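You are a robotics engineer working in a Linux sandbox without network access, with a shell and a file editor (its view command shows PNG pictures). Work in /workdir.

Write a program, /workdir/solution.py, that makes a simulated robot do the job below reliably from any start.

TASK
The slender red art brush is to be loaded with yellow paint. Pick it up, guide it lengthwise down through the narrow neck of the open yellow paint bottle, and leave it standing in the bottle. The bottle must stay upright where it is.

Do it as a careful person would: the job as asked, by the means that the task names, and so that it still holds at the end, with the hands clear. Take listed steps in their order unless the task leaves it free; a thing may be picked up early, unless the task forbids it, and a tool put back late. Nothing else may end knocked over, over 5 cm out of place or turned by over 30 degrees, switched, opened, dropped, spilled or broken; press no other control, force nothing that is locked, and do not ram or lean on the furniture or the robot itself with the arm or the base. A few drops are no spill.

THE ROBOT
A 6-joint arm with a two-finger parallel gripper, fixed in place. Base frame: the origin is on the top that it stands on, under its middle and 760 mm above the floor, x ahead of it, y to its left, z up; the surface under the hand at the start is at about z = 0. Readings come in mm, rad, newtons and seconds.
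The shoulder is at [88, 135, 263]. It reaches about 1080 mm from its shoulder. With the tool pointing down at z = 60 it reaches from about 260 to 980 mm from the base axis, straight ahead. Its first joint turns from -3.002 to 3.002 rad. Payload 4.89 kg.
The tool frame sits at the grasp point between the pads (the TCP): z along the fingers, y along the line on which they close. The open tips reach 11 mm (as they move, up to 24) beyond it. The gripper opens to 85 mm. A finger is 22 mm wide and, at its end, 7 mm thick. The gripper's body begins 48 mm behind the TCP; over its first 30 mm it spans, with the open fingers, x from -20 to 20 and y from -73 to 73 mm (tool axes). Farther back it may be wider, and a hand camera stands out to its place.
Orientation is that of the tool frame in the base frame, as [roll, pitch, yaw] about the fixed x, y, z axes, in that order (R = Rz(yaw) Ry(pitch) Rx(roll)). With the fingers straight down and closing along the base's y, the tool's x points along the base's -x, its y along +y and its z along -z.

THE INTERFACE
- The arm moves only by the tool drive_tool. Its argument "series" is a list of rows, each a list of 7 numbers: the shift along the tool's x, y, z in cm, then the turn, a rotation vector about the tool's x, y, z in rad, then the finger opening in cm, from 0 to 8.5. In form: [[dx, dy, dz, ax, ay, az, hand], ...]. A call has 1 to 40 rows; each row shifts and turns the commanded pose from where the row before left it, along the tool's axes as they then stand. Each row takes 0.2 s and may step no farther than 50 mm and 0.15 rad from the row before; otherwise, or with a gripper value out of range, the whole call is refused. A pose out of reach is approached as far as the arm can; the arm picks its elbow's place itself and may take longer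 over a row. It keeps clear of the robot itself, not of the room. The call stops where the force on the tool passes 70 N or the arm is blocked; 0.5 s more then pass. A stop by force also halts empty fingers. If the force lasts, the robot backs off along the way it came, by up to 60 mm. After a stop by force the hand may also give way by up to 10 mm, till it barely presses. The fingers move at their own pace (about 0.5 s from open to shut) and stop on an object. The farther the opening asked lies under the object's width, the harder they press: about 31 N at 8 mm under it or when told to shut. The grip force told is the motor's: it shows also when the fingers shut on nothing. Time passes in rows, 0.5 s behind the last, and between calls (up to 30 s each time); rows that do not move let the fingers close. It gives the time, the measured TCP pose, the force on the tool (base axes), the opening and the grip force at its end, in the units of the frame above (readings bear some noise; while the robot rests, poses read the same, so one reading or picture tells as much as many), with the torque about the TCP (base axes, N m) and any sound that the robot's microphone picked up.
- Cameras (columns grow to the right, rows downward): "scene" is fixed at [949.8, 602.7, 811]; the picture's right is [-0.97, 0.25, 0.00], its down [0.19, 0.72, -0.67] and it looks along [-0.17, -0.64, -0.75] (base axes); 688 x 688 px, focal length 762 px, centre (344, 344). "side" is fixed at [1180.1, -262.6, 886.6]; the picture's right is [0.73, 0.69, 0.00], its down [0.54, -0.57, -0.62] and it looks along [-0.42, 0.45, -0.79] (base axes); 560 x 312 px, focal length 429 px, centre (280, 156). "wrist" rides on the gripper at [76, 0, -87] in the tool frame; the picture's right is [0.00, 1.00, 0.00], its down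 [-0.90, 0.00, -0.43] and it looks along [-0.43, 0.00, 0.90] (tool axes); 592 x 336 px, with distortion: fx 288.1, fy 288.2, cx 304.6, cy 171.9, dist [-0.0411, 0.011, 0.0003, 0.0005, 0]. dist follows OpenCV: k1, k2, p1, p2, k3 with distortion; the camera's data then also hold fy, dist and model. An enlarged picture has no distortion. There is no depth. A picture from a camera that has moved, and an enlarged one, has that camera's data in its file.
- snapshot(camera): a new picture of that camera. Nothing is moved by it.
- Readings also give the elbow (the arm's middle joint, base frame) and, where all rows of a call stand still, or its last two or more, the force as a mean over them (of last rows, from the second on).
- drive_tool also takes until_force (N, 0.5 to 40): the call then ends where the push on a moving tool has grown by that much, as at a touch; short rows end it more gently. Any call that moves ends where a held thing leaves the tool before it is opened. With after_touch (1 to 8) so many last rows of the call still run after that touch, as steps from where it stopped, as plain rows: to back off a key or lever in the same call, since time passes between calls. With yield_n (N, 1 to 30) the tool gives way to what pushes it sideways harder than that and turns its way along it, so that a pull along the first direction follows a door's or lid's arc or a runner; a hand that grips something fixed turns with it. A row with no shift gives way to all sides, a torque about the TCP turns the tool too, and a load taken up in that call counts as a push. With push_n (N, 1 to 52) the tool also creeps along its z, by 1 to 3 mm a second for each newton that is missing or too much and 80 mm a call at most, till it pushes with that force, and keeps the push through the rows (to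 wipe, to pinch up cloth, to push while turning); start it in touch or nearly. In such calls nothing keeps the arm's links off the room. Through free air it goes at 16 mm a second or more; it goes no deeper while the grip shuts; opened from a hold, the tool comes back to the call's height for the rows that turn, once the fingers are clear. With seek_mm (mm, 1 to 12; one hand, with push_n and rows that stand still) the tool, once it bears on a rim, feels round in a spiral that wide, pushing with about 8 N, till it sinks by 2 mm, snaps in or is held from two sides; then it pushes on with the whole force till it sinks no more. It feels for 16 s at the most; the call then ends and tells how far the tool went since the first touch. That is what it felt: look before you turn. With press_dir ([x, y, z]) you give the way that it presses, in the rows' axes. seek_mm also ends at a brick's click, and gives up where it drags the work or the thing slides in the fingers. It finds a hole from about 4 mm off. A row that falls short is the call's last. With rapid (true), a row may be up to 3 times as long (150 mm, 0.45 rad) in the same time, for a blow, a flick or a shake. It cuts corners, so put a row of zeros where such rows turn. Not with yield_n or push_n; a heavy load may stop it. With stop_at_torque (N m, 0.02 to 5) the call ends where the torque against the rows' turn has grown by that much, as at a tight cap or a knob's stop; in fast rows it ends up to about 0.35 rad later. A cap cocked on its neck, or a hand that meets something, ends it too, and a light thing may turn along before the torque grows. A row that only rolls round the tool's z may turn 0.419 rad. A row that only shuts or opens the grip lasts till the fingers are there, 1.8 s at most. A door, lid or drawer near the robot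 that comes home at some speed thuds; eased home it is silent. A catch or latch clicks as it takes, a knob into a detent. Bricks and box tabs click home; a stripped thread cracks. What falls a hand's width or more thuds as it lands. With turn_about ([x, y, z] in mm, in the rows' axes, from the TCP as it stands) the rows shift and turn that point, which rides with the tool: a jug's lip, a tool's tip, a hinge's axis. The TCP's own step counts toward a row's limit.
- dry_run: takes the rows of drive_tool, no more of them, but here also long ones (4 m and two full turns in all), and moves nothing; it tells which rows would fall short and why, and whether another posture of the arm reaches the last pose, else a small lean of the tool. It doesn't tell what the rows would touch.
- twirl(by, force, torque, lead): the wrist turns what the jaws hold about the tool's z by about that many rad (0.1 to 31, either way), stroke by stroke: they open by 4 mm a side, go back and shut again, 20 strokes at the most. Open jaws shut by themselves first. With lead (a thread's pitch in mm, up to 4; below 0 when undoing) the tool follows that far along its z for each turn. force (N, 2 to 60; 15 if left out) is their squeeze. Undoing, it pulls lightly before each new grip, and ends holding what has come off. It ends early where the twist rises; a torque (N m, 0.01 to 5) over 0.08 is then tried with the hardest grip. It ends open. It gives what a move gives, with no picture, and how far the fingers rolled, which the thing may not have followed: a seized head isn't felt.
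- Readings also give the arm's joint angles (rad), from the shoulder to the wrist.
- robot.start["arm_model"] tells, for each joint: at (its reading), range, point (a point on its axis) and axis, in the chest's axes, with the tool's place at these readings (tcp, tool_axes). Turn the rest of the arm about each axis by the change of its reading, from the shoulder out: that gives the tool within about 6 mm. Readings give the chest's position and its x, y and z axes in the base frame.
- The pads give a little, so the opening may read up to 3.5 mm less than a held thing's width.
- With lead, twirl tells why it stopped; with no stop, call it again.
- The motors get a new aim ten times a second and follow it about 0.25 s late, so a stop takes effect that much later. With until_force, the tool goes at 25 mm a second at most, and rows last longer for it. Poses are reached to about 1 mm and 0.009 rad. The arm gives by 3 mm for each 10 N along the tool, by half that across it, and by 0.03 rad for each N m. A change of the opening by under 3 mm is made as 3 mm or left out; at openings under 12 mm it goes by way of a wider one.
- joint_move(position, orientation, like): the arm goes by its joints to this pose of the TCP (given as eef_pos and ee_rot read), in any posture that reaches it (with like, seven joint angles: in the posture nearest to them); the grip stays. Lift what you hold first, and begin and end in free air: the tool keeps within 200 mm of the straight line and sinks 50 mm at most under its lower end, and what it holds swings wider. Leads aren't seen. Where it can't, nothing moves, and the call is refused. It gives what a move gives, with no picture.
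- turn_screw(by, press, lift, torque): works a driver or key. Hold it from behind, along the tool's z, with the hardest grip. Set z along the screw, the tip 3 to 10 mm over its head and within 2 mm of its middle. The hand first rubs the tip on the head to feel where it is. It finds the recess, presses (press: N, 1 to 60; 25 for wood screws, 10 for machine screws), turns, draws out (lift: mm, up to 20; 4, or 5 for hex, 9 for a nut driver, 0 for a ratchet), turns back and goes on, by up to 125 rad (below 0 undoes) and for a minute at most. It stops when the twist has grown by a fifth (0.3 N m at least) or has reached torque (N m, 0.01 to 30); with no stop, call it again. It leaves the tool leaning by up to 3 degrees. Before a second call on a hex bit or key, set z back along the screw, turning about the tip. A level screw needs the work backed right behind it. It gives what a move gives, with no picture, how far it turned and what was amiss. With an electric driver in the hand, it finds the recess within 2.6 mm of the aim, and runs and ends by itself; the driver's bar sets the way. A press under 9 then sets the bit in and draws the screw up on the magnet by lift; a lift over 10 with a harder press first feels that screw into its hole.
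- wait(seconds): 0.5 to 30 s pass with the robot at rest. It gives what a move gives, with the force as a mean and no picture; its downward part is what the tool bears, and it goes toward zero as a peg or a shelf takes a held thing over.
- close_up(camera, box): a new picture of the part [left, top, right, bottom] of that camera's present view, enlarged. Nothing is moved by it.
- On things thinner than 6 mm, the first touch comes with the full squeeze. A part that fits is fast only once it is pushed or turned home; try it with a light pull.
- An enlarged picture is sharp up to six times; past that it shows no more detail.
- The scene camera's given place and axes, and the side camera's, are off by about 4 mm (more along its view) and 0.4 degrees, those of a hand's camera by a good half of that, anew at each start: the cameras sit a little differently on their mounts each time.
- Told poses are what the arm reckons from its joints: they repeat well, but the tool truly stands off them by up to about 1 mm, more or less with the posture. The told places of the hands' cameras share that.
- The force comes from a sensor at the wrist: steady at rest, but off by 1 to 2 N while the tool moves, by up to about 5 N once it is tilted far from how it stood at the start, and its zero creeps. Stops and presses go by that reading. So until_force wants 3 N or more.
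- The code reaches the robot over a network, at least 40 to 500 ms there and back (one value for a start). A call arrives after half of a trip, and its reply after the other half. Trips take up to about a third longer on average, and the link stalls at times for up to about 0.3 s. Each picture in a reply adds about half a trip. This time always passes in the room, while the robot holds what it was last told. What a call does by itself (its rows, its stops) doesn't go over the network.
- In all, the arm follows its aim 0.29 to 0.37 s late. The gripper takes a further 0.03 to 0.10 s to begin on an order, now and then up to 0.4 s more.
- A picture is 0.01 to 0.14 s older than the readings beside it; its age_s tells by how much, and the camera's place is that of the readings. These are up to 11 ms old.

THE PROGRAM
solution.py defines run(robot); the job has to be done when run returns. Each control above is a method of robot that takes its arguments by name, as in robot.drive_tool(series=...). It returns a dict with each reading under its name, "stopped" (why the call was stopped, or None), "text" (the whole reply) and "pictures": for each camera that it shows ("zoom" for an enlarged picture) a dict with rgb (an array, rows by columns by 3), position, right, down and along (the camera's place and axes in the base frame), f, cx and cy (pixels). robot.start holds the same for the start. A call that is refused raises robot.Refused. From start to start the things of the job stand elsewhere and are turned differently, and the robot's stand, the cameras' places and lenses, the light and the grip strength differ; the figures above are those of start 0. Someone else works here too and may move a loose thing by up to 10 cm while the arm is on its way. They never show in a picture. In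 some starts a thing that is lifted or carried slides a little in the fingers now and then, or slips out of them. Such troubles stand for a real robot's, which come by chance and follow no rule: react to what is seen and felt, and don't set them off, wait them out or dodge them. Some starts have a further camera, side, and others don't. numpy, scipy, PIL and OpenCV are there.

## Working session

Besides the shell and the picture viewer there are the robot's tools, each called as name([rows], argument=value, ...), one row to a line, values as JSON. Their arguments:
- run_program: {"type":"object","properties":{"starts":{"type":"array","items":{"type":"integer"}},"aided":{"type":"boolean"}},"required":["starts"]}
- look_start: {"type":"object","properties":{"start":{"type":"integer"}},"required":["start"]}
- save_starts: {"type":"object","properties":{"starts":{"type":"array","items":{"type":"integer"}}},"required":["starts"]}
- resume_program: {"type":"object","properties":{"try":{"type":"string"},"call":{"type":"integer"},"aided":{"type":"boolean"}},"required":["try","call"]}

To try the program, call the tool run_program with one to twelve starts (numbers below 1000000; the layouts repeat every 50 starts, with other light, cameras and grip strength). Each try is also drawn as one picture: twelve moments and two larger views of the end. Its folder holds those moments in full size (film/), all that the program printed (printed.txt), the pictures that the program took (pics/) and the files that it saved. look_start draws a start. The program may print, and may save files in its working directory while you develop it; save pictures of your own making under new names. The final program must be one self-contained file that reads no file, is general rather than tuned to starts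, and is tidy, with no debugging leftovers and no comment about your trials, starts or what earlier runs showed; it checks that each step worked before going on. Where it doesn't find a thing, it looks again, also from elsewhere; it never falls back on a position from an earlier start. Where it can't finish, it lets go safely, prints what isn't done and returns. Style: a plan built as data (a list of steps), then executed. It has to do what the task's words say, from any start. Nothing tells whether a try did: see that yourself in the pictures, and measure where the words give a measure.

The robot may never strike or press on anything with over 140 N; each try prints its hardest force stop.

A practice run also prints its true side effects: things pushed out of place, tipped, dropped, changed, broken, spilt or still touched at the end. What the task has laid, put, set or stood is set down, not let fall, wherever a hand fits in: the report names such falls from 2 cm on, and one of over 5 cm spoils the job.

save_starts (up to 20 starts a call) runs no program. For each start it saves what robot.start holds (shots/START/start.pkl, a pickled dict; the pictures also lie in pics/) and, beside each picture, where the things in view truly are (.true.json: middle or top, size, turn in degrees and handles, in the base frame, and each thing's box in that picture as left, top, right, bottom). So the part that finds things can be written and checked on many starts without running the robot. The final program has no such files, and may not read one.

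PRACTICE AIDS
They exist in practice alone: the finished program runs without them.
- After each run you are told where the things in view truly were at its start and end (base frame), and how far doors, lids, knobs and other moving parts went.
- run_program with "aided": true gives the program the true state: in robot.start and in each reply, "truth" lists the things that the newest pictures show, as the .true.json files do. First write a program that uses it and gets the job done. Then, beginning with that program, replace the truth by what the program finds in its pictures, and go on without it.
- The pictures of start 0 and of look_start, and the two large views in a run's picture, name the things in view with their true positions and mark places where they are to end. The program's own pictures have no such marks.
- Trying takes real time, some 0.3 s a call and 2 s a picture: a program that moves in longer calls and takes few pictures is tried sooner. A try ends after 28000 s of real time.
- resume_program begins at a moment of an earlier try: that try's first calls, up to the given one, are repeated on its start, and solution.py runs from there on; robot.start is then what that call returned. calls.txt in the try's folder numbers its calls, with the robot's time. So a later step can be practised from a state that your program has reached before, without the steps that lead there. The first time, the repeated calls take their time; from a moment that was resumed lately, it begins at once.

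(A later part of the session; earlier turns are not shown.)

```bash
    Step("lower it to the bottom", Job.lower, "bring it to the bottle"),
    Step("let go", Job.release, "check that it stands"),
    Step("check that it stands", Job.confirm, "find the bottle"),
    Step("clear the hand away", Job.clear_away, "clear the hand away"),
]
MOST_FAILURES = 12


def run(robot):
    job = Job(robot)
    names = [step.name for step in PLAN]
    index = failures = 0
    while index < len(PLAN):
        step, was_holding = PLAN[index], job.held is not None
        try:
            step.action(job)
            index += 1
        except (StepFailed, robot.Refused) as problem:
            print(f"{step.name}: {problem}")
            failures += 1
            job.back_off()
            if failures > MOST_FAILURES:
                job.give_up()
                print("Not done:", ", ".join(names[index:]))
                return
            lost = was_holding and job.held is None
            index = names.index("find the brush" if lost and not job.in_bottle else "let go" if lost else step.retry)
    print("The brush stands in the yellow paint bottle.")
E
cat > dev/hooks.py <<'E'

# ======== development hooks ========
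import pickle, time
np.set_printoptions(precision=1, suppress=True, linewidth=200)
_T = {}
def _truth(r):
    for t in r.get('truth') or []: _T[t['name']] = t
class _Proxy:
    def __init__(s, robot):
        s._r = robot; s.Refused = robot.Refused; s.start = dict(robot.start); s.n = 0; _truth(robot.start)
        if NO_SIDE: s.start['pictures'] = {k: v for k, v in robot.start['pictures'].items() if k != 'side'}
    def __getattr__(s, k):
        f = getattr(s._r, k)
        def g(**kw):
            r = f(**kw); s.n += 1; _truth(r)
            if k == 'drive_tool':
                print('  #%d drive t=%.0f' % (s.n, r['t']), len(kw['series']), r['eef_pos'], 'w', r['grip_width'], 'F', r['ft_force'], (r['stopped'] or '')[:60], r.get('sound', '') or '')
            else:
                p = list(r['pictures'].values())[0]
                pickle.dump((kw, p, dict(_T)), open('v%03d_%s_%s.pkl' % (s.n, k[:4], kw['camera']), 'wb'))
            return r
        return g
def _wrap(name, post):
    f = getattr(Job, name)
    def g(self, *a):
        try: out = f(self, *a)
        finally: post(self)
        return out
    setattr(Job, name, g); return g
def _brush_err(j, b):
    t = _T.get('art brush')
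    if t is None or b is None: return ''
    return 'centre err %s true yaw %s tilt %s' % (b.butt + 112.5 * b.along - t['centre'], t['yaw'], t['tilt'])
def _after_aim(j):
    if j.held is None: return
    b = in_base(j.held, *j.hand.pose); n = held_by(j.grip); t = _T.get('yellow paint bottle')
    print('  AIM #%d off %.1f tip %s pitch %.1f yaw %.1f slide %.1f mouth %s' % (j.hand.robot.n, j.off_axis(), j.tip(), (np.arctan2(j.held.along[2], j.held.along[0]) - j.grip.lean) / DEG, j.held.along[1] / DEG, dot(j.held.butt - n.butt, n.along), j.mouth), _brush_err(j, b), '' if t is None else 'mouth err %s' % (j.mouth - t['centre'])[:2])
_wrap('measure_aim', _after_aim)
_wrap('recheck_brush', lambda j: print('  LOOK #%d' % j.hand.robot.n, j.brush.butt, '%.1f' % (azimuth_of(j.brush.along) / DEG), _brush_err(j, j.brush)))
_take = Job.take
def take(j, g):
    print('  GRIP st %.0f skew %.0f flip %.0f lean %.0f open %.0f' % (g.station, g.skew / DEG, g.flip / DEG, g.lean / DEG, g.opening), 'room,gap', np.array(j.planner.judge(*grasp_pose(j.brush, g), g.opening)))
    return _take(j, g)
Job.take = take
_ut = Job.update_table
def ut(j):
    pickle.dump((j.unmapped and [(vars(v), b) for v, b in j.unmapped], j.mouth, tuple(j.brush)), open('map%03d.pkl' % j.hand.robot.n, 'wb')); _ut(j)
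Job.update_table = ut
_fa = fit_aim
def fit_aim(*a):
    r = _fa(*a); print('  FIT mouth', [s.camera for s in a[2]], 'lines', [s.camera for s in a[3][::2]], 'ferrule', [s.camera for s in a[4]], 'misfit %.1f' % r[2]); return r
def _logged(st):
    def g(j):
        print('STEP', st.name); st.action(j)
        if st.name == 'bring it to the bottle': print('  side', j.side[0] / DEG, j.side[1])
    return st._replace(action=g)
PLAN[:] = [_logged(st) for st in PLAN]
_run = run
def run(robot): _run(_Proxy(robot))
E
cat > build.sh <<'E'
#!/bin/bash
# build.sh [final|dev|noside]
cat src/a_head.py src/b_see.py src/c_arm.py src/d_table.py src/e_plan.py src/f_aim.py src/g_job.py > core.py
cp core.py solution.py
if [ "$1" != final ]; then
  [ "$1" = noside ] && echo "NO_SIDE = True" >> solution.py || echo "NO_SIDE = False" >> solution.py
  cat dev/hooks.py >> solution.py
fi
python3 -c "import ast;ast.parse(open('solution.py').read())"
E
chmod +x build.sh; ./build.sh dev
cat > dev/t4.py <<'E'
import sys,time; sys.path.insert(0,'.')
from core import *
import pickle,json,glob
np.set_printoptions(precision=0,suppress=True)
def truth(s):
    th={}
    for f in glob.glob(f'shots/{s}/pics/*.true.json'):
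        for t in json.load(open(f))['things']: th[t['name']]=t
    return th
class R: pass
ims=[]
for s in range(35):
    r=R(); r.start=pickle.load(open(f'shots/{s}/start.pkl','rb')); th=truth(s); j=Job(r)
    B=np.array(th['art brush']['centre']); d=heading(th['art brush']['yaw']*DEG); O=np.array(th['yellow paint bottle']['centre'])
    j.brush=Brush(B-112.5*d,d); j.set_mouth(O*[1,1,0]+153*UP); t0=time.time(); j.update_table(); P=j.planner
    g=P.dipping_grip(j.brush,j.eyes()); line='%2d'%s
    if g: line+=' direct skew %.0f lean %.0f'%(g.skew/DEG,g.lean/DEG)+str(np.array(P.judge(*grasp_pose(j.brush,g),24)))
    else:
        gs=P.shifting_grips(j.brush)
        for g in gs:
            pl=P.resting_place(g,B)
            if pl: break
        if gs:
            line+=' SHIFT st %.0f skew %.0f flip %.0f lean %.0f'%(g.station,g.skew/DEG,g.flip/DEG,g.lean/DEG)+str(np.array(P.judge(*grasp_pose(j.brush,g),24)))
            if pl: line+=' to %s %.0f'%(pl.butt+112*pl.along,azimuth_of(pl.along)/DEG)
        else: line+=' NONE'
    sd=P.dipping_sides(held_by(Grip(48,0,0,40*DEG,24)),j.eyes())
    print(line,'| sides',len(sd),[round(x[0]/DEG) for x in sd[:1]],'eyes',[round(azimuth_of(e-O)/DEG) for e,_ in j.eyes()],'%.1fs'%(time.time()-t0))
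    T=j.table; h=(T.taken*np.arange(1,21)).max(-1)*8
    im=np.dstack([(T.inland>0)*70,np.clip(h*2.5,0,255),np.clip(h*1.5,0,255)+(h>0)*15]).astype(np.uint8)
    for p in brush_points(j.brush,40): c=T.cells(p); im[int(c[0]),int(c[1])]=(0,0,255)
    c=T.cells(O); cv2.circle(im,(int(c[1]),int(c[0])),3,(255,255,255),-1)
    im=cv2.resize(im[:,45:],None,fx=2,fy=2,interpolation=cv2.INTER_NEAREST); cv2.putText(im,str(s),(3,20),0,0.7,(255,255,255)); ims.append(im)
ims=ims[:24]
cv2.imwrite('pics/a.png',np.vstack([np.hstack(ims[i:i+8]) for i in range(0,24,8)]))
E
python3 dev/t4.py
```

```text
 0 direct skew -14 lean 30[28. 30.] | sides 44 [-170] eyes [100, -71] 0.3s
 1 direct skew 0 lean 40[74. 26.] | sides 114 [45] eyes [121, -103] 0.3s
 2 direct skew 0 lean 40[89. 25.] | sides 72 [-175] eyes [-80, 68] 0.3s
 3 direct skew 0 lean 35[104.  26.] | sides 93 [-55] eyes [46, -121] 0.3s
 4 SHIFT st 134 skew 21 flip 180 lean 24[ 8. 22.] to [875. -75.   5.] 75 | sides 86 [140] eyes [-135, -63] 0.8s
 5 SHIFT st 134 skew 0 flip 180 lean 8[60. 33.] to [850.  -0.   5.] 15 | sides 65 [-155] eyes [-58, 45] 0.7s
 6 direct skew -7 lean 40[51. 26.] | sides 118 [-150] eyes [-49, 143] 0.2s
 7 direct skew 14 lean 30[8. 8.] | sides 84 [-160] eyes [-60, 53] 0.3s
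 8 SHIFT st 120 skew -14 flip 180 lean 32[17. 22.] to [775.  75.   5.] -30 | sides 74 [165] eyes [79, -49] 0.6s
 9 direct skew 0 lean 40[98. 26.] | sides 82 [35] eyes [103, 57] 0.3s
10 SHIFT st 134 skew 0 flip 180 lean 8[72. 33.] to [750. -50.   5.] 15 | sides 91 [-135] eyes [147, -49] 0.7s
11 direct skew -7 lean 45[93.  1.] | sides 103 [-155] eyes [-53, 61] 0.3s
12 SHIFT st 134 skew 0 flip 180 lean 8[75. 33.] to [400.  50.   5.] -60 | sides 102 [-175] eyes [-78, 83] 0.5s
13 direct skew 0 lean 40[67.  4.] | sides 77 [175] eyes [-92, 10] 0.2s
14 SHIFT st 120 skew 0 flip 0 lean 0[78. 32.] to [875.  -0.   5.] 15 | sides 66 [155] eyes [62, -94] 0.7s
15 SHIFT st 134 skew 0 flip 180 lean 24[45. 32.] to [800.  75.   5.] 105 | sides 97 [170] eyes [78, -63] 0.6s
16 direct skew 0 lean 40[119.  26.] | sides 117 [170] eyes [88, -76] 0.3s
17 direct skew -7 lean 30[107.  12.] | sides 81 [-160] eyes [-63, 76] 0.3s
18 SHIFT st 106 skew -21 flip 0 lean 40[ 7. 26.] to [925.  -0.   5.] 15 | sides 96 [-165] eyes [-71, 87] 0.6s
19 direct skew -7 lean 40[44. 26.] | sides 62 [-155] eyes [-59, 91] 0.2s
20 direct skew 0 lean 40[106.  26.] | sides 68 [165] eyes [-108, 90] 0.2s
21 direct skew 0 lean 40[56. 26.] | sides 119 [50] eyes [-49, 61] 0.3s
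22 SHIFT st 162 skew -42 flip 180 lean 24[ 7. 10.] to [800.  25.   5.] 45 | sides 72 [-170] eyes [-75, 81] 0.7s
23 SHIFT st 120 skew 0 flip 180 lean 0[70. 30.] to [875.  75.   5.] 45 | sides 113 [155] eyes [-121, 76] 0.5s
24 SHIFT st 148 skew 0 flip 0 lean -16[32. 33.] to [800.  25.   5.] -30 | sides 48 [175] eyes [75, -47] 0.7s
25 SHIFT st 120 skew 0 flip 0 lean 0[127.  32.] to [850.  75.   5.] 45 | sides 100 [-145] eyes [-47, 88] 0.7s
26 SHIFT st 134 skew 0 flip 0 lean -8[54. 33.] to [850.  25.   5.] 15 | sides 92 [160] eyes [64, -48] 0.7s
27 direct skew -7 lean 40[51. 26.] | sides 34 [-160] eyes [-58, 120] 0.2s
28 SHIFT st 120 skew 0 flip 180 lean -8[94. 33.] to [900.  25.   5.] 30 | sides 95 [-180] eyes [93, -33] 0.7s
29 direct skew 7 lean 35[104.  17.] | sides 129 [130] eyes [-149, -58] 0.3s
30 SHIFT st 120 skew 0 flip 180 lean 8[98. 33.] to [800. 100.   5.] 15 | sides 88 [160] eyes [66, -76] 0.6s
31 direct skew 0 lean 40[96. 26.] | sides 91 [35] eyes [112, -39] 0.3s
32 direct skew 0 lean 40[115.  26.] | sides 22 [-175] eyes [-24, -104] 0.2s
33 direct skew 0 lean 40[115.  26.] | sides 77 [170] eyes [77, -59] 0.2s
34 direct skew 7 lean 30[127.  22.] | sides 79 [-165] eyes [-73, 60] 0.3s
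```

View /workdir/pics/a.png

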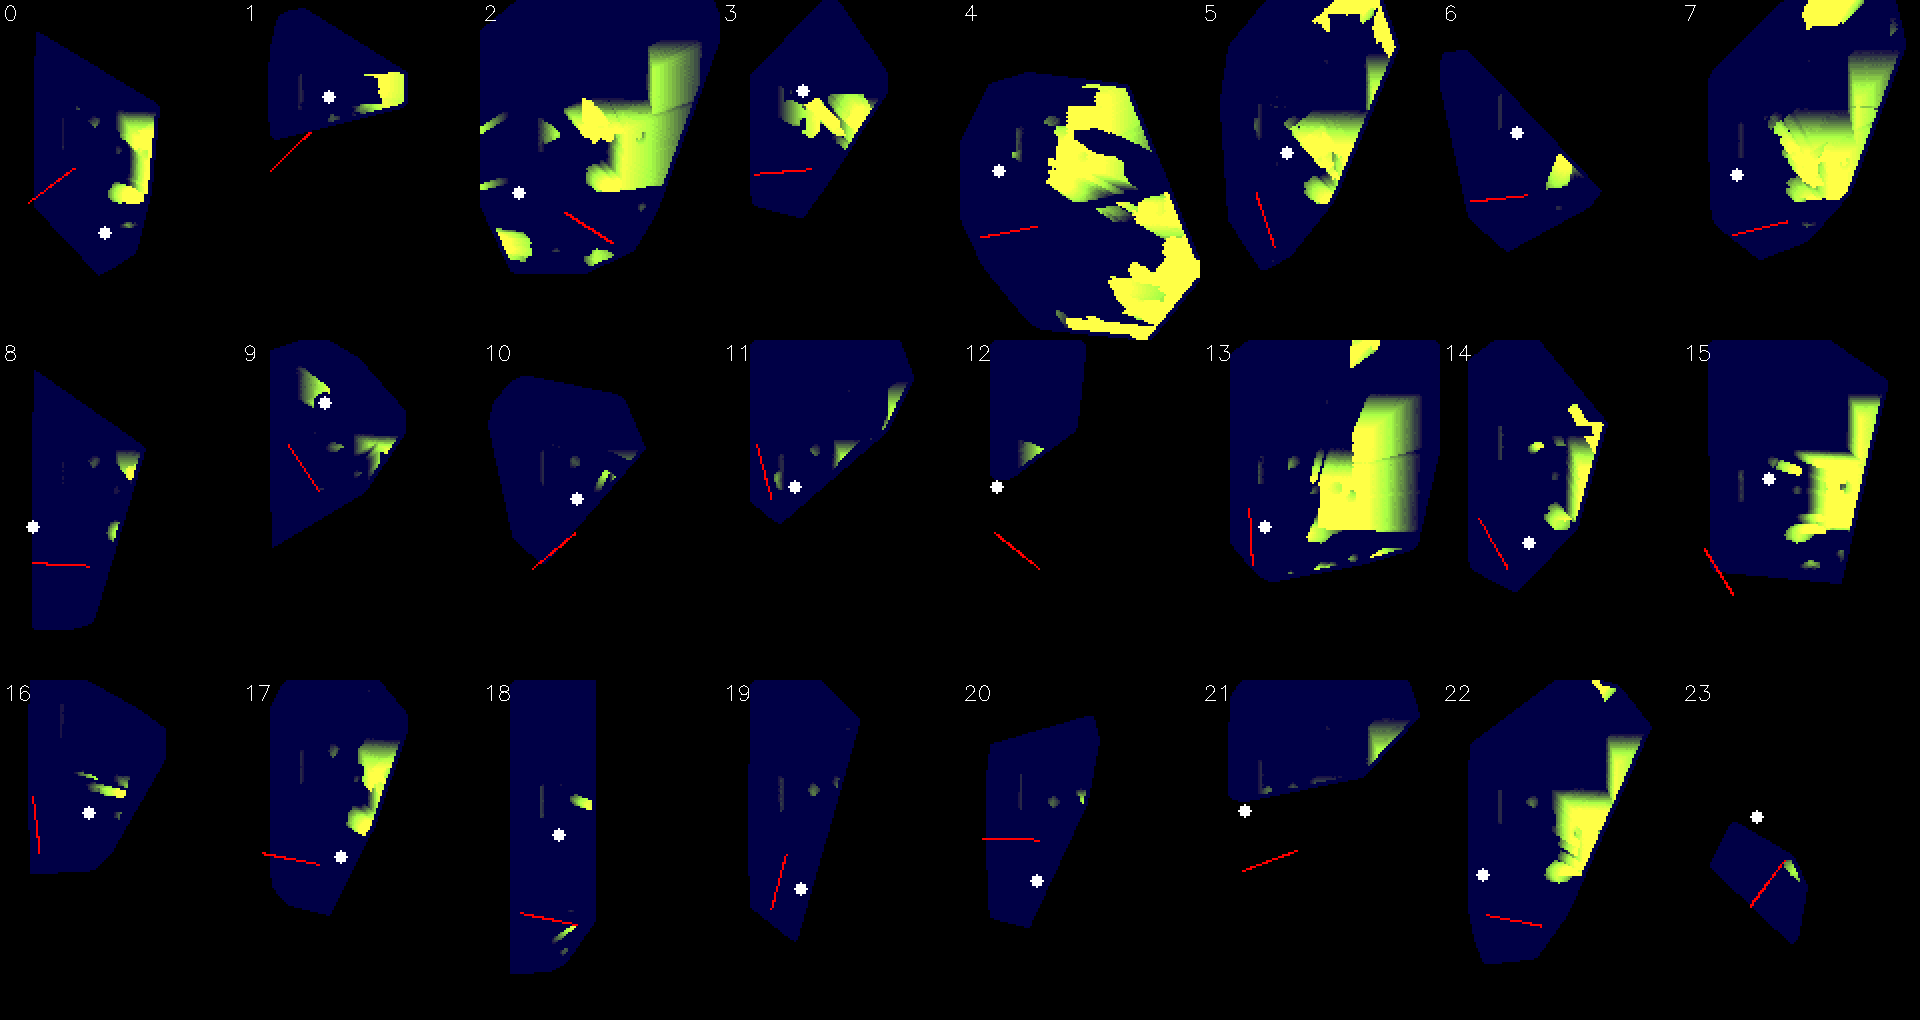

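run_program(starts=[33,20,22,24], aided=true)

```text
start 33: the program ran to its end; ended at 75 s after 65 calls; force stops 0; side effects: none; picture: runs/005_start33/film.png
truly, at the start (base frame, mm): art brush middle [724.0, 2.0, 5.0], turned 104.0 degrees; yellow paint bottle middle [836.0, 115.0, 77.0], turned 141.0 degrees
truly, at the end (base frame, mm): art brush middle [834.0, 120.0, 116.0], turned -63.0 degrees; yellow paint bottle middle [836.0, 115.0, 77.0], turned 141.0 degrees; white paint cup middle [865.0, 233.0, 40.0], turned 0.0 degrees; yellow paint bottle cap middle [580.0, 130.0, 9.0], turned 0.0 degrees; layered paint cup middle [672.0, 386.0, 40.0], turned 0.0 degrees; paint-stained planner sheet middle [694.0, 417.0, 0.0], its own corners [[531.0, 212.0, 0.0], [840.0, 199.0, 0.0], [857.0, 623.0, 0.0], [549.0, 636.0, 0.0]], 100% lying open; orange-tipped stir stick middle [948.0, 377.0, 54.0], turned -125.0 degrees; orange paint cup middle [955.0, 387.0, 40.0], turned 0.0 degrees
  4.7] 105.1 centre err [-0.1  0.9 -0.3] true yaw 105.0 tilt 0
  #27 drive t=30 3 [838.7, -74.7, 29.6] w 23.8 F [0.8, 2.1, -1.0]  
  LOOK #28 [ 848.9 -112.8    4.7] 105.0 centre err [-0.2  1.9 -0.3] true yaw 105.0 tilt 0
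  #29 drive t=33 8 [838.7, -74.1, 25.5] w 23.8 F [0.4, 1.7, 0.4] stopped in row 7: the force on the tool changed by as much a 
  #30 drive t=34 1 [838.7, -74.1, 25.5] w 23.8 F [0.3, 2.0, 0.2]  
  #31 drive t=35 2 [838.7, -74.2, 25.8] w 5.0 F [0.6, 1.7, 0.9]  
  #32 drive t=37 4 [837.8, -73.6, 70.7] w 5.0 F [0.8, 2.0, -1.0]  
STEP bring it to the bottle
  #33 drive t=43 27 [723.9, 135.4, 312.3] w 5.0 F [-0.1, -2.3, 2.2]  
  FIT mouth ['wrist', 'scene', 'side'] lines ['scene', 'side', 'wrist'] ferrule ['scene', 'wrist'] misfit 0.7
  AIM #42 off 92.3 tip [741.  125.7 128.1] pitch -0.5 yaw 0.2 slide 0.1 mouth [833.  115.6 152.9] centre err [-1.2  1.1 -0.4] true yaw -26.0 tilt 91 mouth err [-3.   0.6]
  side 150.0 1
STEP aim at the mouth
  #43 drive t=48 3 [724.0, 135.7, 372.5] w 5.0 F [-1.4, -3.0, 1.4]  
  #44 drive t=50 4 [814.3, 125.6, 373.0] w 5.0 F [-1.2, -2.4, 1.2]  
  #45 drive t=51 2 [813.7, 126.7, 360.3] w 5.0 F [0.5, -2.5, 1.6]  
  FIT mouth ['wrist', 'scene', 'side'] lines ['scene', 'side', 'wrist'] ferrule ['scene', 'side', 'wrist'] misfit 0.7
  AIM #50 off 0.9 tip [832.4 114.8 175.1] pitch -0.3 yaw 0.0 slide 1.3 mouth [833.4 115.  152.8] centre err [-1.8  0.6 -0.4] true yaw -36.0 tilt 92 mouth err [-2.6  0. ]
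STEP lower it to the bottom
  #51 drive t=55 4 [815.4, 125.8, 344.9] w 5.0 F [-0.7, -2.6, 1.9]  
  #52 drive t=58 9 [815.6, 125.7, 303.5] w 5.0 F [-0.2, -2.0, 2.1]  
  FIT mouth ['wrist', 'scene', 'side'] lines ['scene', 'side', 'wrist'] ferrule ['scene', 'side', 'wrist'] misfit 0.6
  AIM #57 off 0.7 tip [833.7 116.1 117.5] pitch -0.2 yaw 0.1 slide 1.9 mouth [833.8 115.2 152.8] centre err [-1.2  0.5 -1. ] true yaw -12.0 tilt 91 mouth err [-2.2  0.2]
  #58 drive t=62 10 [815.4, 125.7, 255.3] w 5.0 F [-1.0, -2.3, 2.7]  
  #59 drive t=66 11 [815.5, 125.8, 204.0] w 5.0 F [-0.7, -2.9, 1.2]  
  #60 drive t=69 15 [815.5, 125.9, 188.6] w 5.0 F [-1.0, -2.7, 2.3] stopped in row 13: the force on the tool changed by as much  
STEP let go
  #61 drive t=70 2 [815.5, 125.9, 188.6] w 43.9 F [-0.5, -2.2, 2.5]  
  #62 drive t=73 7 [737.6, 170.7, 230.1] w 43.9 F [-0.6, -2.2, 1.9]  
STEP check that it stands
STEP clear the hand away
  #65 drive t=75 5 [703.2, 191.0, 329.6] w 43.9 F [-0.1, -1.9, 1.6]  
The brush stands in the yellow paint bottle.

start 20: the program ran to its end; ended at 96 s after 70 calls; force stops 0; side effects: none; picture: runs/005_start20/film.png
truly, at the start (base frame, mm): art brush middle [737.0, -33.0, 5.0], turned 88.0 degrees; yellow paint bottle middle [903.0, 68.0, 77.0], turned -170.0 degrees
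truly, at the end (base frame, mm): art brush middle [903.0, 73.0, 116.0], turned -82.0 degrees; yellow paint bottle middle [903.0, 68.0, 77.0], turned -170.0 degrees; white paint cup middle [865.0, 233.0, 40.0], turned 0.0 degrees; yellow paint bottle cap middle [580.0, 130.0, 9.0], turned 0.0 degrees; layered paint cup middle [672.0, 386.0, 40.0], turned 0.0 degrees; pencil middle [535.0, 0.0, 4.0], turned 0.0 degrees; orange-tipped stir stick middle [948.0, 377.0, 54.0], turned -125.0 degrees; orange paint cup middle [955.0, 387.0, 40.0], turned 0.0 degrees; paint-stained planner sheet middle [694.0, 417.0, 0.0], its own corners [[531.0, 212.0, 0.0], [840.0, 199.0, 0.0], [857.0, 623.0, 0.0], [549.0, 636.0, 0.0]], 100% lying open
   4.7] 84.2 centre err [ 2.5 -0.4 -0.3] true yaw 84.0 tilt 0
  #32 drive t=47 3 [769.4, -18.4, 28.9] w 24.5 F [-0.8, -0.3, -0.1]  
  LOOK #33 [765.5 -57.4   4.7] 84.3 centre err [ 2.7  0.5 -0.3] true yaw 84.0 tilt 0
  #34 drive t=50 7 [769.5, -17.5, 25.4] w 24.5 F [-1.0, -0.3, 0.3] stopped in row 7: the force on the tool changed by as much a 
  #35 drive t=51 1 [769.5, -17.5, 25.4] w 24.5 F [-0.8, -0.3, 0.2]  
  #36 drive t=53 2 [769.6, -17.5, 25.7] w 5.3 F [-0.7, -0.5, 0.3]  
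  #37 drive t=54 4 [769.3, -17.7, 70.7] w 5.3 F [-1.1, -0.3, 0.0]  
STEP bring it to the bottle
  #38 drive t=59 19 [789.1, 65.9, 312.5] w 4.8 F [-1.0, 0.2, -0.9]  
  FIT mouth ['wrist', 'scene', 'side'] lines ['scene', 'side', 'wrist'] ferrule ['scene', 'side', 'wrist'] misfit 1.4
  AIM #47 off 89.9 tip [812.   58.8 123.8] pitch 0.4 yaw 0.3 slide 4.6 mouth [901.   68.9 153.1] centre err [-1.4  0.6 -0.7] true yaw -17.0 tilt 92 mouth err [-2.   0.9]
  side 160.0 1
STEP aim at the mouth
  #48 drive t=66 3 [790.1, 65.6, 378.2] w 4.8 F [-0.6, 0.0, -1.0]  
  #49 drive t=67 4 [880.5, 77.1, 377.4] w 4.8 F [-1.3, 0.3, -1.3]  
  #50 drive t=69 2 [880.0, 76.0, 366.1] w 4.8 F [-0.9, 0.1, -0.6]  
  FIT mouth ['wrist', 'scene', 'side'] lines ['scene', 'side', 'wrist'] ferrule ['scene', 'side', 'wrist'] misfit 1.5
  AIM #55 off 1.1 tip [902.   68.6 177.7] pitch 0.6 yaw 0.3 slide 4.2 mouth [901.2  68.8 153.1] centre err [-0.9  0.6 -0.8] true yaw -24.0 tilt 92 mouth err [-1.8  0.8]
STEP lower it to the bottom
  #56 drive t=73 4 [880.1, 76.1, 348.0] w 4.8 F [-0.7, 0.2, -0.5]  
  #57 drive t=76 9 [880.9, 76.0, 306.4] w 4.8 F [-0.9, -0.2, -0.6]  
  FIT mouth ['wrist', 'scene', 'side'] lines ['scene', 'side', 'wrist'] ferrule ['scene', 'side', 'wrist'] misfit 1.5
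  AIM #62 off 0.6 tip [901.   68.8 117.7] pitch 0.6 yaw 0.3 slide 4.3 mouth [901.6  68.7 153.1] centre err [-0.8  0.7 -0.8] true yaw -33.0 tilt 91 mouth err [-1.4  0.7]
  #63 drive t=82 10 [880.5, 75.3, 258.5] w 4.8 F [-1.1, 0.1, -0.2]  
  #64 drive t=85 11 [880.0, 76.2, 205.7] w 4.8 F [-1.0, 0.4, -0.4]  
  #65 drive t=88 16 [880.7, 76.4, 191.8] w 4.8 F [-0.7, 0.0, 0.5] stopped in row 13: the force on the tool changed by as much  
STEP let go
  #66 drive t=90 2 [880.7, 76.4, 191.8] w 44.0 F [-0.6, 0.3, -0.3]  
  #67 drive t=92 7 [795.9, 107.3, 231.9] w 44.0 F [-0.6, 0.0, -0.7]  
STEP check that it stands
STEP clear the hand away
  #70 drive t=95 5 [758.8, 121.1, 331.7] w 44.0 F [-0.5, -0.2, -0.9]  
The brush stands in the yellow paint bottle.

start 22: the program ran to its end; ended at 104 s after 84 calls; force stops 0; side effects: none; picture: runs/005_start22/film.png
truly, at the start (base frame, mm): art brush middle [1063.0, 57.0, 5.0], turned -101.0 degrees; yellow paint bottle middle [877.0, -68.0, 77.0], turned -65.0 degrees; torch gas wheel middle [200.0, 266.0, 162.0], turned to 0.0 degrees (shut 0.0, open 120.0); torch igniter button middle [200.0, 239.0, 135.0], slid to -0.0 (shut 0.0, open 6.0)
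truly, at the end (base frame, mm): art brush middle [878.0, -73.0, 116.0], turned 90.0 degrees; yellow paint bottle middle [877.0, -68.0, 77.0], turned -65.0 degrees; pencil middle [594.0, 0.0, 4.0], turned 0.0 degrees; yellow paint bottle cap middle [580.0, 130.0, 9.0], turned 0.0 degrees
truly, parts that move: torch gas wheel turns from 0 (shut) to 120 (open) degrees: 0 at the start, 0 to 0 on the way, 0 at the end; torch igniter button slides from 0 (shut) to 6 (open) mm: -0 at the start, -0 to -0 on the way, -0 at the end
.7] 45.5 centre err [ 4.8 -1.2 -0.3] true yaw 46.0 tilt 0
  #46 drive t=64 3 [780.8, -26.8, 29.1] w 24.5 F [0.1, -1.7, 0.9]  
  LOOK #47 [752.5 -54.6   4.7] 45.5 centre err [ 5.3 -0.3 -0.3] true yaw 46.0 tilt 0
  #48 drive t=66 7 [780.5, -25.8, 26.3] w 24.5 F [0.4, -1.4, 1.4] stopped in row 6: the force on the tool changed by as much a 
  #49 drive t=67 1 [780.6, -25.8, 26.3] w 24.5 F [0.1, -1.3, 1.4]  
  #50 drive t=68 2 [780.7, -25.9, 26.7] w 5.2 F [0.9, -0.9, 1.1]  
  #51 drive t=70 4 [780.2, -25.7, 71.3] w 5.2 F [0.5, -0.9, -0.1]  
STEP bring it to the bottle
  #52 drive t=77 31 [765.8, -59.7, 311.7] w 5.2 F [0.5, 0.0, 0.6]  
  FIT mouth ['wrist', 'scene', 'side'] lines ['scene', 'side', 'wrist'] ferrule ['scene', 'side', 'wrist'] misfit 2.1
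  AIM #61 off 92.2 tip [783.1 -61.5 128.4] pitch -1.7 yaw -1.9 slide -0.6 mouth [875.4 -68.8 153.1] centre err [-0.8 -0.8 -1.2] true yaw -81.0 tilt 90 mouth err [-1.6 -0.8]
  side -165.0 -1
STEP aim at the mouth
  #62 drive t=80 3 [765.4, -59.1, 371.6] w 5.2 F [0.5, -1.2, 1.6]  
  #63 drive t=82 4 [854.6, -75.2, 372.5] w 5.2 F [0.6, -0.7, 1.3]  
  #64 drive t=83 2 [854.3, -74.7, 359.8] w 5.2 F [0.8, -0.9, 1.6]  
  FIT mouth ['wrist', 'scene', 'side'] lines ['scene', 'side', 'wrist'] ferrule ['scene', 'side', 'wrist'] misfit 2.1
  AIM #69 off 0.8 tip [874.7 -68.8 177.6] pitch -1.5 yaw -1.9 slide -1.3 mouth [875.5 -68.8 153.1] centre err [-1.2  0.2 -0.9] true yaw 13.0 tilt 91 mouth err [-1.5 -0.8]
STEP lower it to the bottom
  #70 drive t=86 4 [855.5, -74.9, 340.9] w 5.2 F [0.8, -1.2, 1.8]  
  #71 drive t=88 9 [854.7, -75.3, 299.8] w 5.2 F [0.6, -0.7, 1.8]  
  FIT mouth ['wrist', 'scene', 'side'] lines ['scene', 'side', 'wrist'] ferrule ['scene', 'side', 'wrist'] misfit 1.9
  AIM #76 off 1.0 tip [874.9 -69.4 117. ] pitch -1.6 yaw -1.9 slide -0.8 mouth [875.2 -68.4 153.1] centre err [-0.8 -0.4 -0.5] true yaw 19.0 tilt 91 mouth err [-1.8 -0.4]
  #77 drive t=92 10 [854.3, -74.8, 253.0] w 5.2 F [0.8, -0.7, 1.8]  
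  #78 drive t=95 11 [854.8, -74.5, 200.6] w 5.2 F [1.1, -0.5, 2.2]  
  #79 drive t=99 13 [855.0, -73.7, 185.8] w 5.2 F [1.0, -1.2, 1.9] stopped in row 13: the force on the tool changed by as much  
STEP let go
  #80 drive t=100 2 [855.1, -73.7, 185.8] w 44.0 F [0.8, -1.0, 1.4]  
  #81 drive t=102 7 [767.4, -96.1, 225.4] w 44.0 F [1.5, -1.3, 1.6]  
STEP check that it stands
STEP clear the hand away
  #84 drive t=104 5 [729.0, -106.0, 325.8] w 44.0 F [0.5, -1.7, 0.7]  
The brush stands in the yellow paint bottle.

start 24: the program ran to its end; ended at 96 s after 73 calls; force stops 0; side effects: none; picture: runs/005_start24/film.png
truly, at the start (base frame, mm): art brush middle [1048.0, -92.0, 5.0], turned 164.0 degrees; yellow paint bottle middle [1017.0, 131.0, 77.0], turned -140.0 degrees; torch gas wheel middle [150.0, 266.0, 162.0], turned to 0.0 degrees (shut 0.0, open 120.0); torch igniter button middle [150.0, 239.0, 135.0], slid to -0.0 (shut 0.0, open 6.0)
truly, at the end (base frame, mm): art brush middle [1021.0, 132.0, 116.0], turned -179.0 degrees; yellow paint bottle middle [1017.0, 131.0, 77.0], turned -140.0 degrees; white paint cup middle [815.0, 233.0, 40.0], turned 0.0 degrees; orange-tipped stir stick middle [898.0, 377.0, 54.0], turned -125.0 degrees; orange paint cup middle [905.0, 387.0, 40.0], turned 0.0 degrees; white-tipped stir stick middle [1134.0, 244.0, 54.0], turned 45.0 degrees; nearly empty white cup middle [1125.0, 235.0, 40.0], turned 0.0 degrees
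truly, parts that move: torch gas wheel turns from 0 (shut) to 120 (open) degrees: 0 at the start, 0 to 0 on the way, 0 at the end; torch igniter button slides from 0 (shut) to 6 (open) mm: -0 at the start, -0 to -0 on the way, -0 at the end; kitchen scale tare button slides from 0 (shut) to 2 (open) mm: -0 at the start, -0 to -0 on the way, -0 at the end
tre err [-2.8  2.4 -0.3] true yaw -29.0 tilt 0
  #35 drive t=54 3 [743.4, 57.0, 30.5] w 24.1 F [1.9, -1.2, 0.0]  
  LOOK #36 [708.   77.4   4.7] -29.1 centre err [-2.7  2.6 -0.3] true yaw -29.0 tilt 0
  #37 drive t=56 8 [744.1, 57.7, 26.3] w 24.1 F [1.8, -1.3, 0.8] stopped in row 7: the force on the tool changed by as much a 
  #38 drive t=57 1 [744.1, 57.7, 26.3] w 24.1 F [1.5, -1.3, 0.4]  
  #39 drive t=59 2 [744.2, 57.7, 26.4] w 4.8 F [2.1, -1.3, -0.1]  
  #40 drive t=60 4 [744.2, 57.3, 71.9] w 4.8 F [2.1, -0.8, -0.7]  
STEP bring it to the bottle
  #41 drive t=67 28 [907.9, 170.8, 311.9] w 4.8 F [3.2, -1.1, -0.6]  
  FIT mouth ['wrist', 'scene', 'side'] lines ['scene', 'side', 'wrist'] ferrule ['scene', 'side', 'wrist'] misfit 1.4
  AIM #50 off 99.3 tip [926.3 174.3 122.8] pitch -1.1 yaw 0.9 slide 5.0 mouth [1016.4  130.3  153.6] centre err [ 0.8 -0.8  0.3] true yaw 89.0 tilt 90 mouth err [-0.6 -0.7]
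  side -180.0 -1
STEP aim at the mouth
  #51 drive t=71 3 [907.6, 171.2, 378.1] w 4.8 F [3.0, -1.5, -0.5]  
  #52 drive t=72 4 [994.2, 130.7, 377.0] w 4.8 F [3.1, -1.5, -1.0]  
  #53 drive t=74 2 [993.6, 130.1, 365.5] w 4.8 F [3.3, -1.9, -0.8]  
  FIT mouth ['wrist', 'scene', 'side'] lines ['scene', 'side', 'wrist'] ferrule ['scene', 'side', 'wrist'] misfit 1.3
  AIM #58 off 0.6 tip [1016.4  130.   177.1] pitch -0.8 yaw 0.9 slide 4.6 mouth [1017.   130.   153.6] centre err [0.3 0.  0.6] true yaw -12.0 tilt 91 mouth err [-0. -1.]
STEP lower it to the bottom
  #59 drive t=77 4 [994.0, 130.5, 347.6] w 4.8 F [3.6, -0.9, -0.2]  
  #60 drive t=79 9 [994.6, 130.0, 306.7] w 4.8 F [2.7, -1.8, -0.6]  
  FIT mouth ['wrist', 'scene', 'side'] lines ['scene', 'side', 'wrist'] ferrule ['scene', 'side', 'wrist'] misfit 1.3
  AIM #65 off 0.5 tip [1017.2  129.6  118. ] pitch -0.9 yaw 0.8 slide 4.9 mouth [1016.9  130.1  153.6] centre err [ 0.2 -0.2  0.5] true yaw -14.0 tilt 91 mouth err [-0.1 -0.9]
  #66 drive t=84 10 [994.4, 130.3, 259.6] w 4.8 F [3.2, -1.3, -0.1]  
  #67 drive t=86 11 [994.2, 131.0, 207.1] w 4.8 F [3.0, -1.4, -0.6]  
  #68 drive t=90 17 [994.2, 131.3, 193.1] w 4.8 F [3.3, -1.5, 0.3] stopped in row 13: the force on the tool changed by as much  
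STEP let go
  #69 drive t=91 2 [994.2, 131.3, 193.1] w 44.0 F [2.9, -1.6, -0.7]  
  #70 drive t=93 7 [904.0, 130.8, 234.0] w 44.0 F [3.2, -1.4, -1.2]  
STEP check that it stands
STEP clear the hand away
  #73 drive t=96 5 [863.5, 131.1, 333.1] w 44.0 F [3.3, -1.5, -0.6]  
The brush stands in the yellow paint bottle.
```

```bash
cd /workdir; for s in 33 20 22 24; do echo == $s; grep -v "drive\|FIT\|AIM" runs/005_start$s/printed.txt | cut -c1-130 | head -26 | grep -v "^STEP [fs]"; done; grep -A16 GRIP runs/005_start22/printed.txt | head -20 | cut -c1-110
python3 - <<'E'
s=open('/workdir/dev/hooks.py').read()
s=s.replace("_T = {}\n","_T = {}\nimport builtins\ndef print(*a):\n    with open('log.txt', 'a') as f: builtins.print(*a, file=f)\n    if not str(a[0]).startswith((' ', 'STEP')): builtins.print(*a)\n",1)
open('/workdir/dev/hooks.py','w').write(s)
E
```

```text
== 33
STEP lay the brush ready
STEP pick up the brush
  GRIP st 48 skew 0 flip 0 lean 40 open 24 room,gap [114.9  25.7]
  LOOK #12 [ 750.2 -106.1    4.7] 103.7 centre err [-0.5  1.2 -0.3] true yaw 104.0 tilt 0
  LOOK #14 [ 750.2 -106.1    4.7] 103.7 centre err [-59.5   6.2   0.7] true yaw 98.0 tilt 77
pick up the brush: the brush no longer lies where it was seen
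STEP lay the brush ready
STEP pick up the brush
  GRIP st 48 skew 0 flip 0 lean 40 open 24 room,gap [70.8 25.7]
  LOOK #24 [ 849.2 -113.8    4.7] 105.0 centre err [ 0.   0.9 -0.3] true yaw 105.0 tilt 0
  LOOK #26 [ 849.3 -113.7    4.7] 105.1 centre err [-0.1  0.9 -0.3] true yaw 105.0 tilt 0
  LOOK #28 [ 848.9 -112.8    4.7] 105.0 centre err [-0.2  1.9 -0.3] true yaw 105.0 tilt 0
STEP bring it to the bottle
  side 150.0 1
STEP aim at the mouth
STEP lower it to the bottom
STEP let go
STEP check that it stands
STEP clear the hand away
The brush stands in the yellow paint bottle.
== 20
STEP lay the brush ready
STEP pick up the brush
  GRIP st 48 skew 0 flip 0 lean 40 open 24 room,gap [106.4  25.7]
  LOOK #12 [ 736.5 -146.5    4.7] 88.4 centre err [ 2.5 -1.  -0.3] true yaw 88.0 tilt 0
  LOOK #14 [ 736.2 -145.5    4.7] 88.4 centre err [ 2.4 -0.  -0.3] true yaw 88.0 tilt 0
  LOOK #16 [ 736.2 -145.5    4.7] 88.4 centre err [-34.6 -87.   -0.3] true yaw 84.0 tilt 0
pick up the brush: the brush no longer lies where it was seen
STEP lay the brush ready
STEP pick up the brush
  GRIP st 48 skew 0 flip 0 lean 40 open 24 room,gap [98.9 25.7]
  LOOK #29 [765.1 -59.4   4.7] 84.3 centre err [ 2.4 -1.4 -0.3] true yaw 84.0 tilt 0
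  LOOK #31 [765.2 -58.4   4.7] 84.2 centre err [ 2.5 -0.4 -0.3] true yaw 84.0 tilt 0
  LOOK #33 [765.5 -57.4   4.7] 84.3 centre err [ 2.7  0.5 -0.3] true yaw 84.0 tilt 0
STEP bring it to the bottle
  side 160.0 1
STEP aim at the mouth
STEP lower it to the bottom
STEP let go
STEP check that it stands
STEP clear the hand away
The brush stands in the yellow paint bottle.
== 22
STEP lay the brush ready
  GRIP st 162 skew -49 flip 180 lean 24 open 52 room,gap [7.  7.2]
  LOOK #11 [1088.   166.6    4.7] -100.9 centre err [ 3.8 -0.9 -0.3] true yaw -101.0 tilt 0
  LOOK #13 [1088.   166.6    4.7] -100.9 centre err [ 59.8 -27.9   0.7] true yaw -109.0 tilt 84
lay the brush ready: the brush no longer lies where it was seen
STEP lay the brush ready
  GRIP st 134 skew 0 flip 180 lean 16 open 24 room,gap [53.1 33. ]
  LOOK #23 [1042.9  193.8    4.7] -121.8 centre err [ 4.6  0.2 -0.3] true yaw -122.0 tilt 18
  LOOK #25 [1042.4  192.9    4.7] -121.8 centre err [ 4.1 -0.7 -0.3] true yaw -122.0 tilt 18
  LOOK #27 [1041.7  192.2    4.7] -121.7 centre err [ 3.7 -1.6 -0.3] true yaw -122.0 tilt 18
STEP pick up the brush
  GRIP st 48 skew 0 flip 0 lean 40 open 24 room,gap [98.9 25.7]
  LOOK #43 [751.4 -56.3   4.7] 45.7 centre err [ 4.1 -1.9 -0.3] true yaw 46.0 tilt 0
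  LOOK #45 [752.  -55.5   4.7] 45.5 centre err [ 4.8 -1.2 -0.3] true yaw 46.0 tilt 0
  LOOK #47 [752.5 -54.6   4.7] 45.5 centre err [ 5.3 -0.3 -0.3] true yaw 46.0 tilt 0
STEP bring it to the bottle
  side -165.0 -1
STEP aim at the mouth
STEP lower it to the bottom
STEP let go
STEP check that it stands
== 24
STEP lay the brush ready
  GRIP st 148 skew 0 flip 0 lean -16 open 24 room,gap [32.5 33. ]
  LOOK #12 [1164.8 -126.2    4.7] 164.1 centre err [ 8.6 -3.4 -0.3] true yaw 164.0 tilt 0
  LOOK #14 [1165.7 -126.6    4.7] 164.0 centre err [ 9.6 -3.7 -0.3] true yaw 164.0 tilt 0
  LOOK #16 [1165.8 -126.5    4.7] 164.1 centre err [ 9.6 -3.7 -0.3] true yaw 164.0 tilt 0
STEP pick up the brush
  GRIP st 48 skew 0 flip 0 lean 40 open 24 room,gap [120.3  25.7]
  LOOK #32 [708.1  77.6   4.7] -29.1 centre err [-2.6  2.9 -0.3] true yaw -29.0 tilt 0
  LOOK #34 [707.9  77.2   4.7] -29.1 centre err [-2.8  2.4 -0.3] true yaw -29.0 tilt 0
  LOOK #36 [708.   77.4   4.7] -29.1 centre err [-2.7  2.6 -0.3] true yaw -29.0 tilt 0
STEP bring it to the bottle
  side -180.0 -1
STEP aim at the mouth
STEP lower it to the bottom
STEP let go
STEP check that it stands
STEP clear the hand away
The brush stands in the yellow paint bottle.
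  GRIP st 162 skew -49 flip 180 lean 24 open 52 room,gap [7.  7.2]
  #9 drive t=13 8 [1055.6, 7.3, 135.8] w 52.0 F [0.0, -1.2, 1.2]  
  LOOK #11 [1088.   166.6    4.7] -100.9 centre err [ 3.8 -0.9 -0.3] true yaw -101.0 tilt 0
  #12 drive t=15 5 [1056.6, 6.5, 71.1] w 52.0 F [0.6, -1.0, 0.9]  
  LOOK #13 [1088.   166.6    4.7] -100.9 centre err [ 59.8 -27.9   0.7] true yaw -109.0 tilt 84
lay the brush ready: the brush no longer lies where it was seen
  #14 drive t=17 4 [1056.8, 6.7, 129.5] w 52.0 F [0.5, -0.7, -0.1]  
STEP find the brush
  #15 drive t=18 3 [1007.0, 40.9, 229.4] w 85.2 F [0.5, -0.6, -0.3]  
STEP survey the table
  #17 drive t=21 6 [822.2, -71.0, 304.4] w 85.2 F [0.4, -0.7, 0.3]  
STEP lay the brush ready
  GRIP st 134 skew 0 flip 180 lean 16 open 24 room,gap [53.1 33. ]
  #20 drive t=25 10 [968.7, 76.4, 135.4] w 24.0 F [0.2, -0.4, -0.4]  
  LOOK #23 [1042.9  193.8    4.7] -121.8 centre err [ 4.6  0.2 -0.3] true yaw -122.0 tilt 18
  #24 drive t=27 5 [971.8, 79.0, 71.5] w 24.0 F [-0.1, -1.4, 0.6]  
  LOOK #25 [1042.4  192.9    4.7] -121.8 centre err [ 4.1 -0.7 -0.3] true yaw -122.0 tilt 18
  #26 drive t=28 3 [970.5, 78.3, 30.5] w 24.0 F [0.4, -0.4, -0.1]  
  LOOK #27 [1041.7  192.2    4.7] -121.7 centre err [ 3.7 -1.6 -0.3] true yaw -122.0 tilt 18
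  #28 drive t=31 8 [971.1, 78.0, 27.1] w 24.0 F [0.5, -0.6, 0.8] stopped in row 8: the force on the tool chang
```

View /workdir/runs/005_start22/film.png

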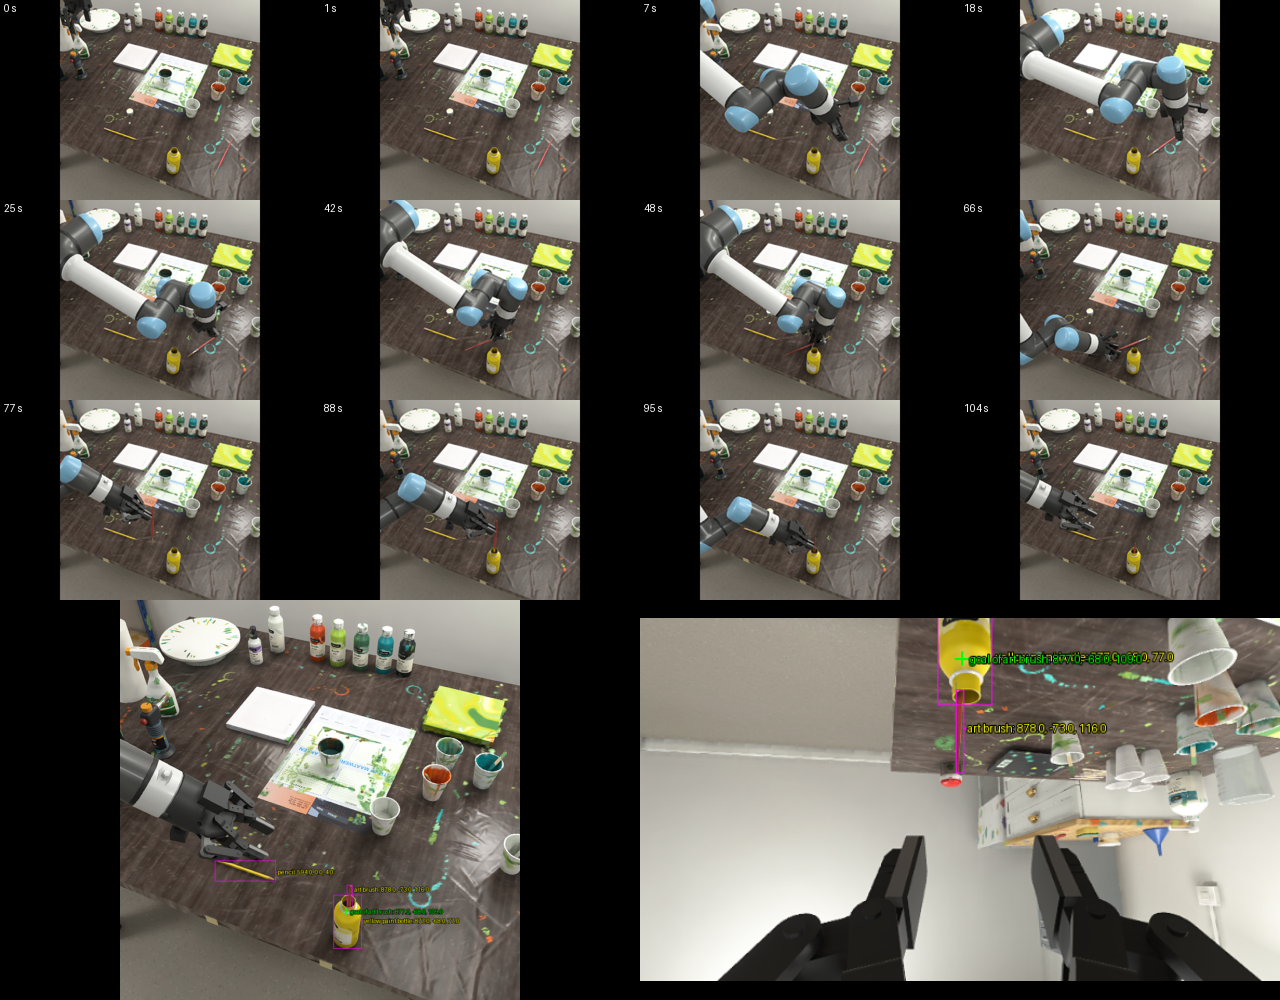

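```bash
cd /workdir; ./build.sh dev
```

```text
(no output)
```

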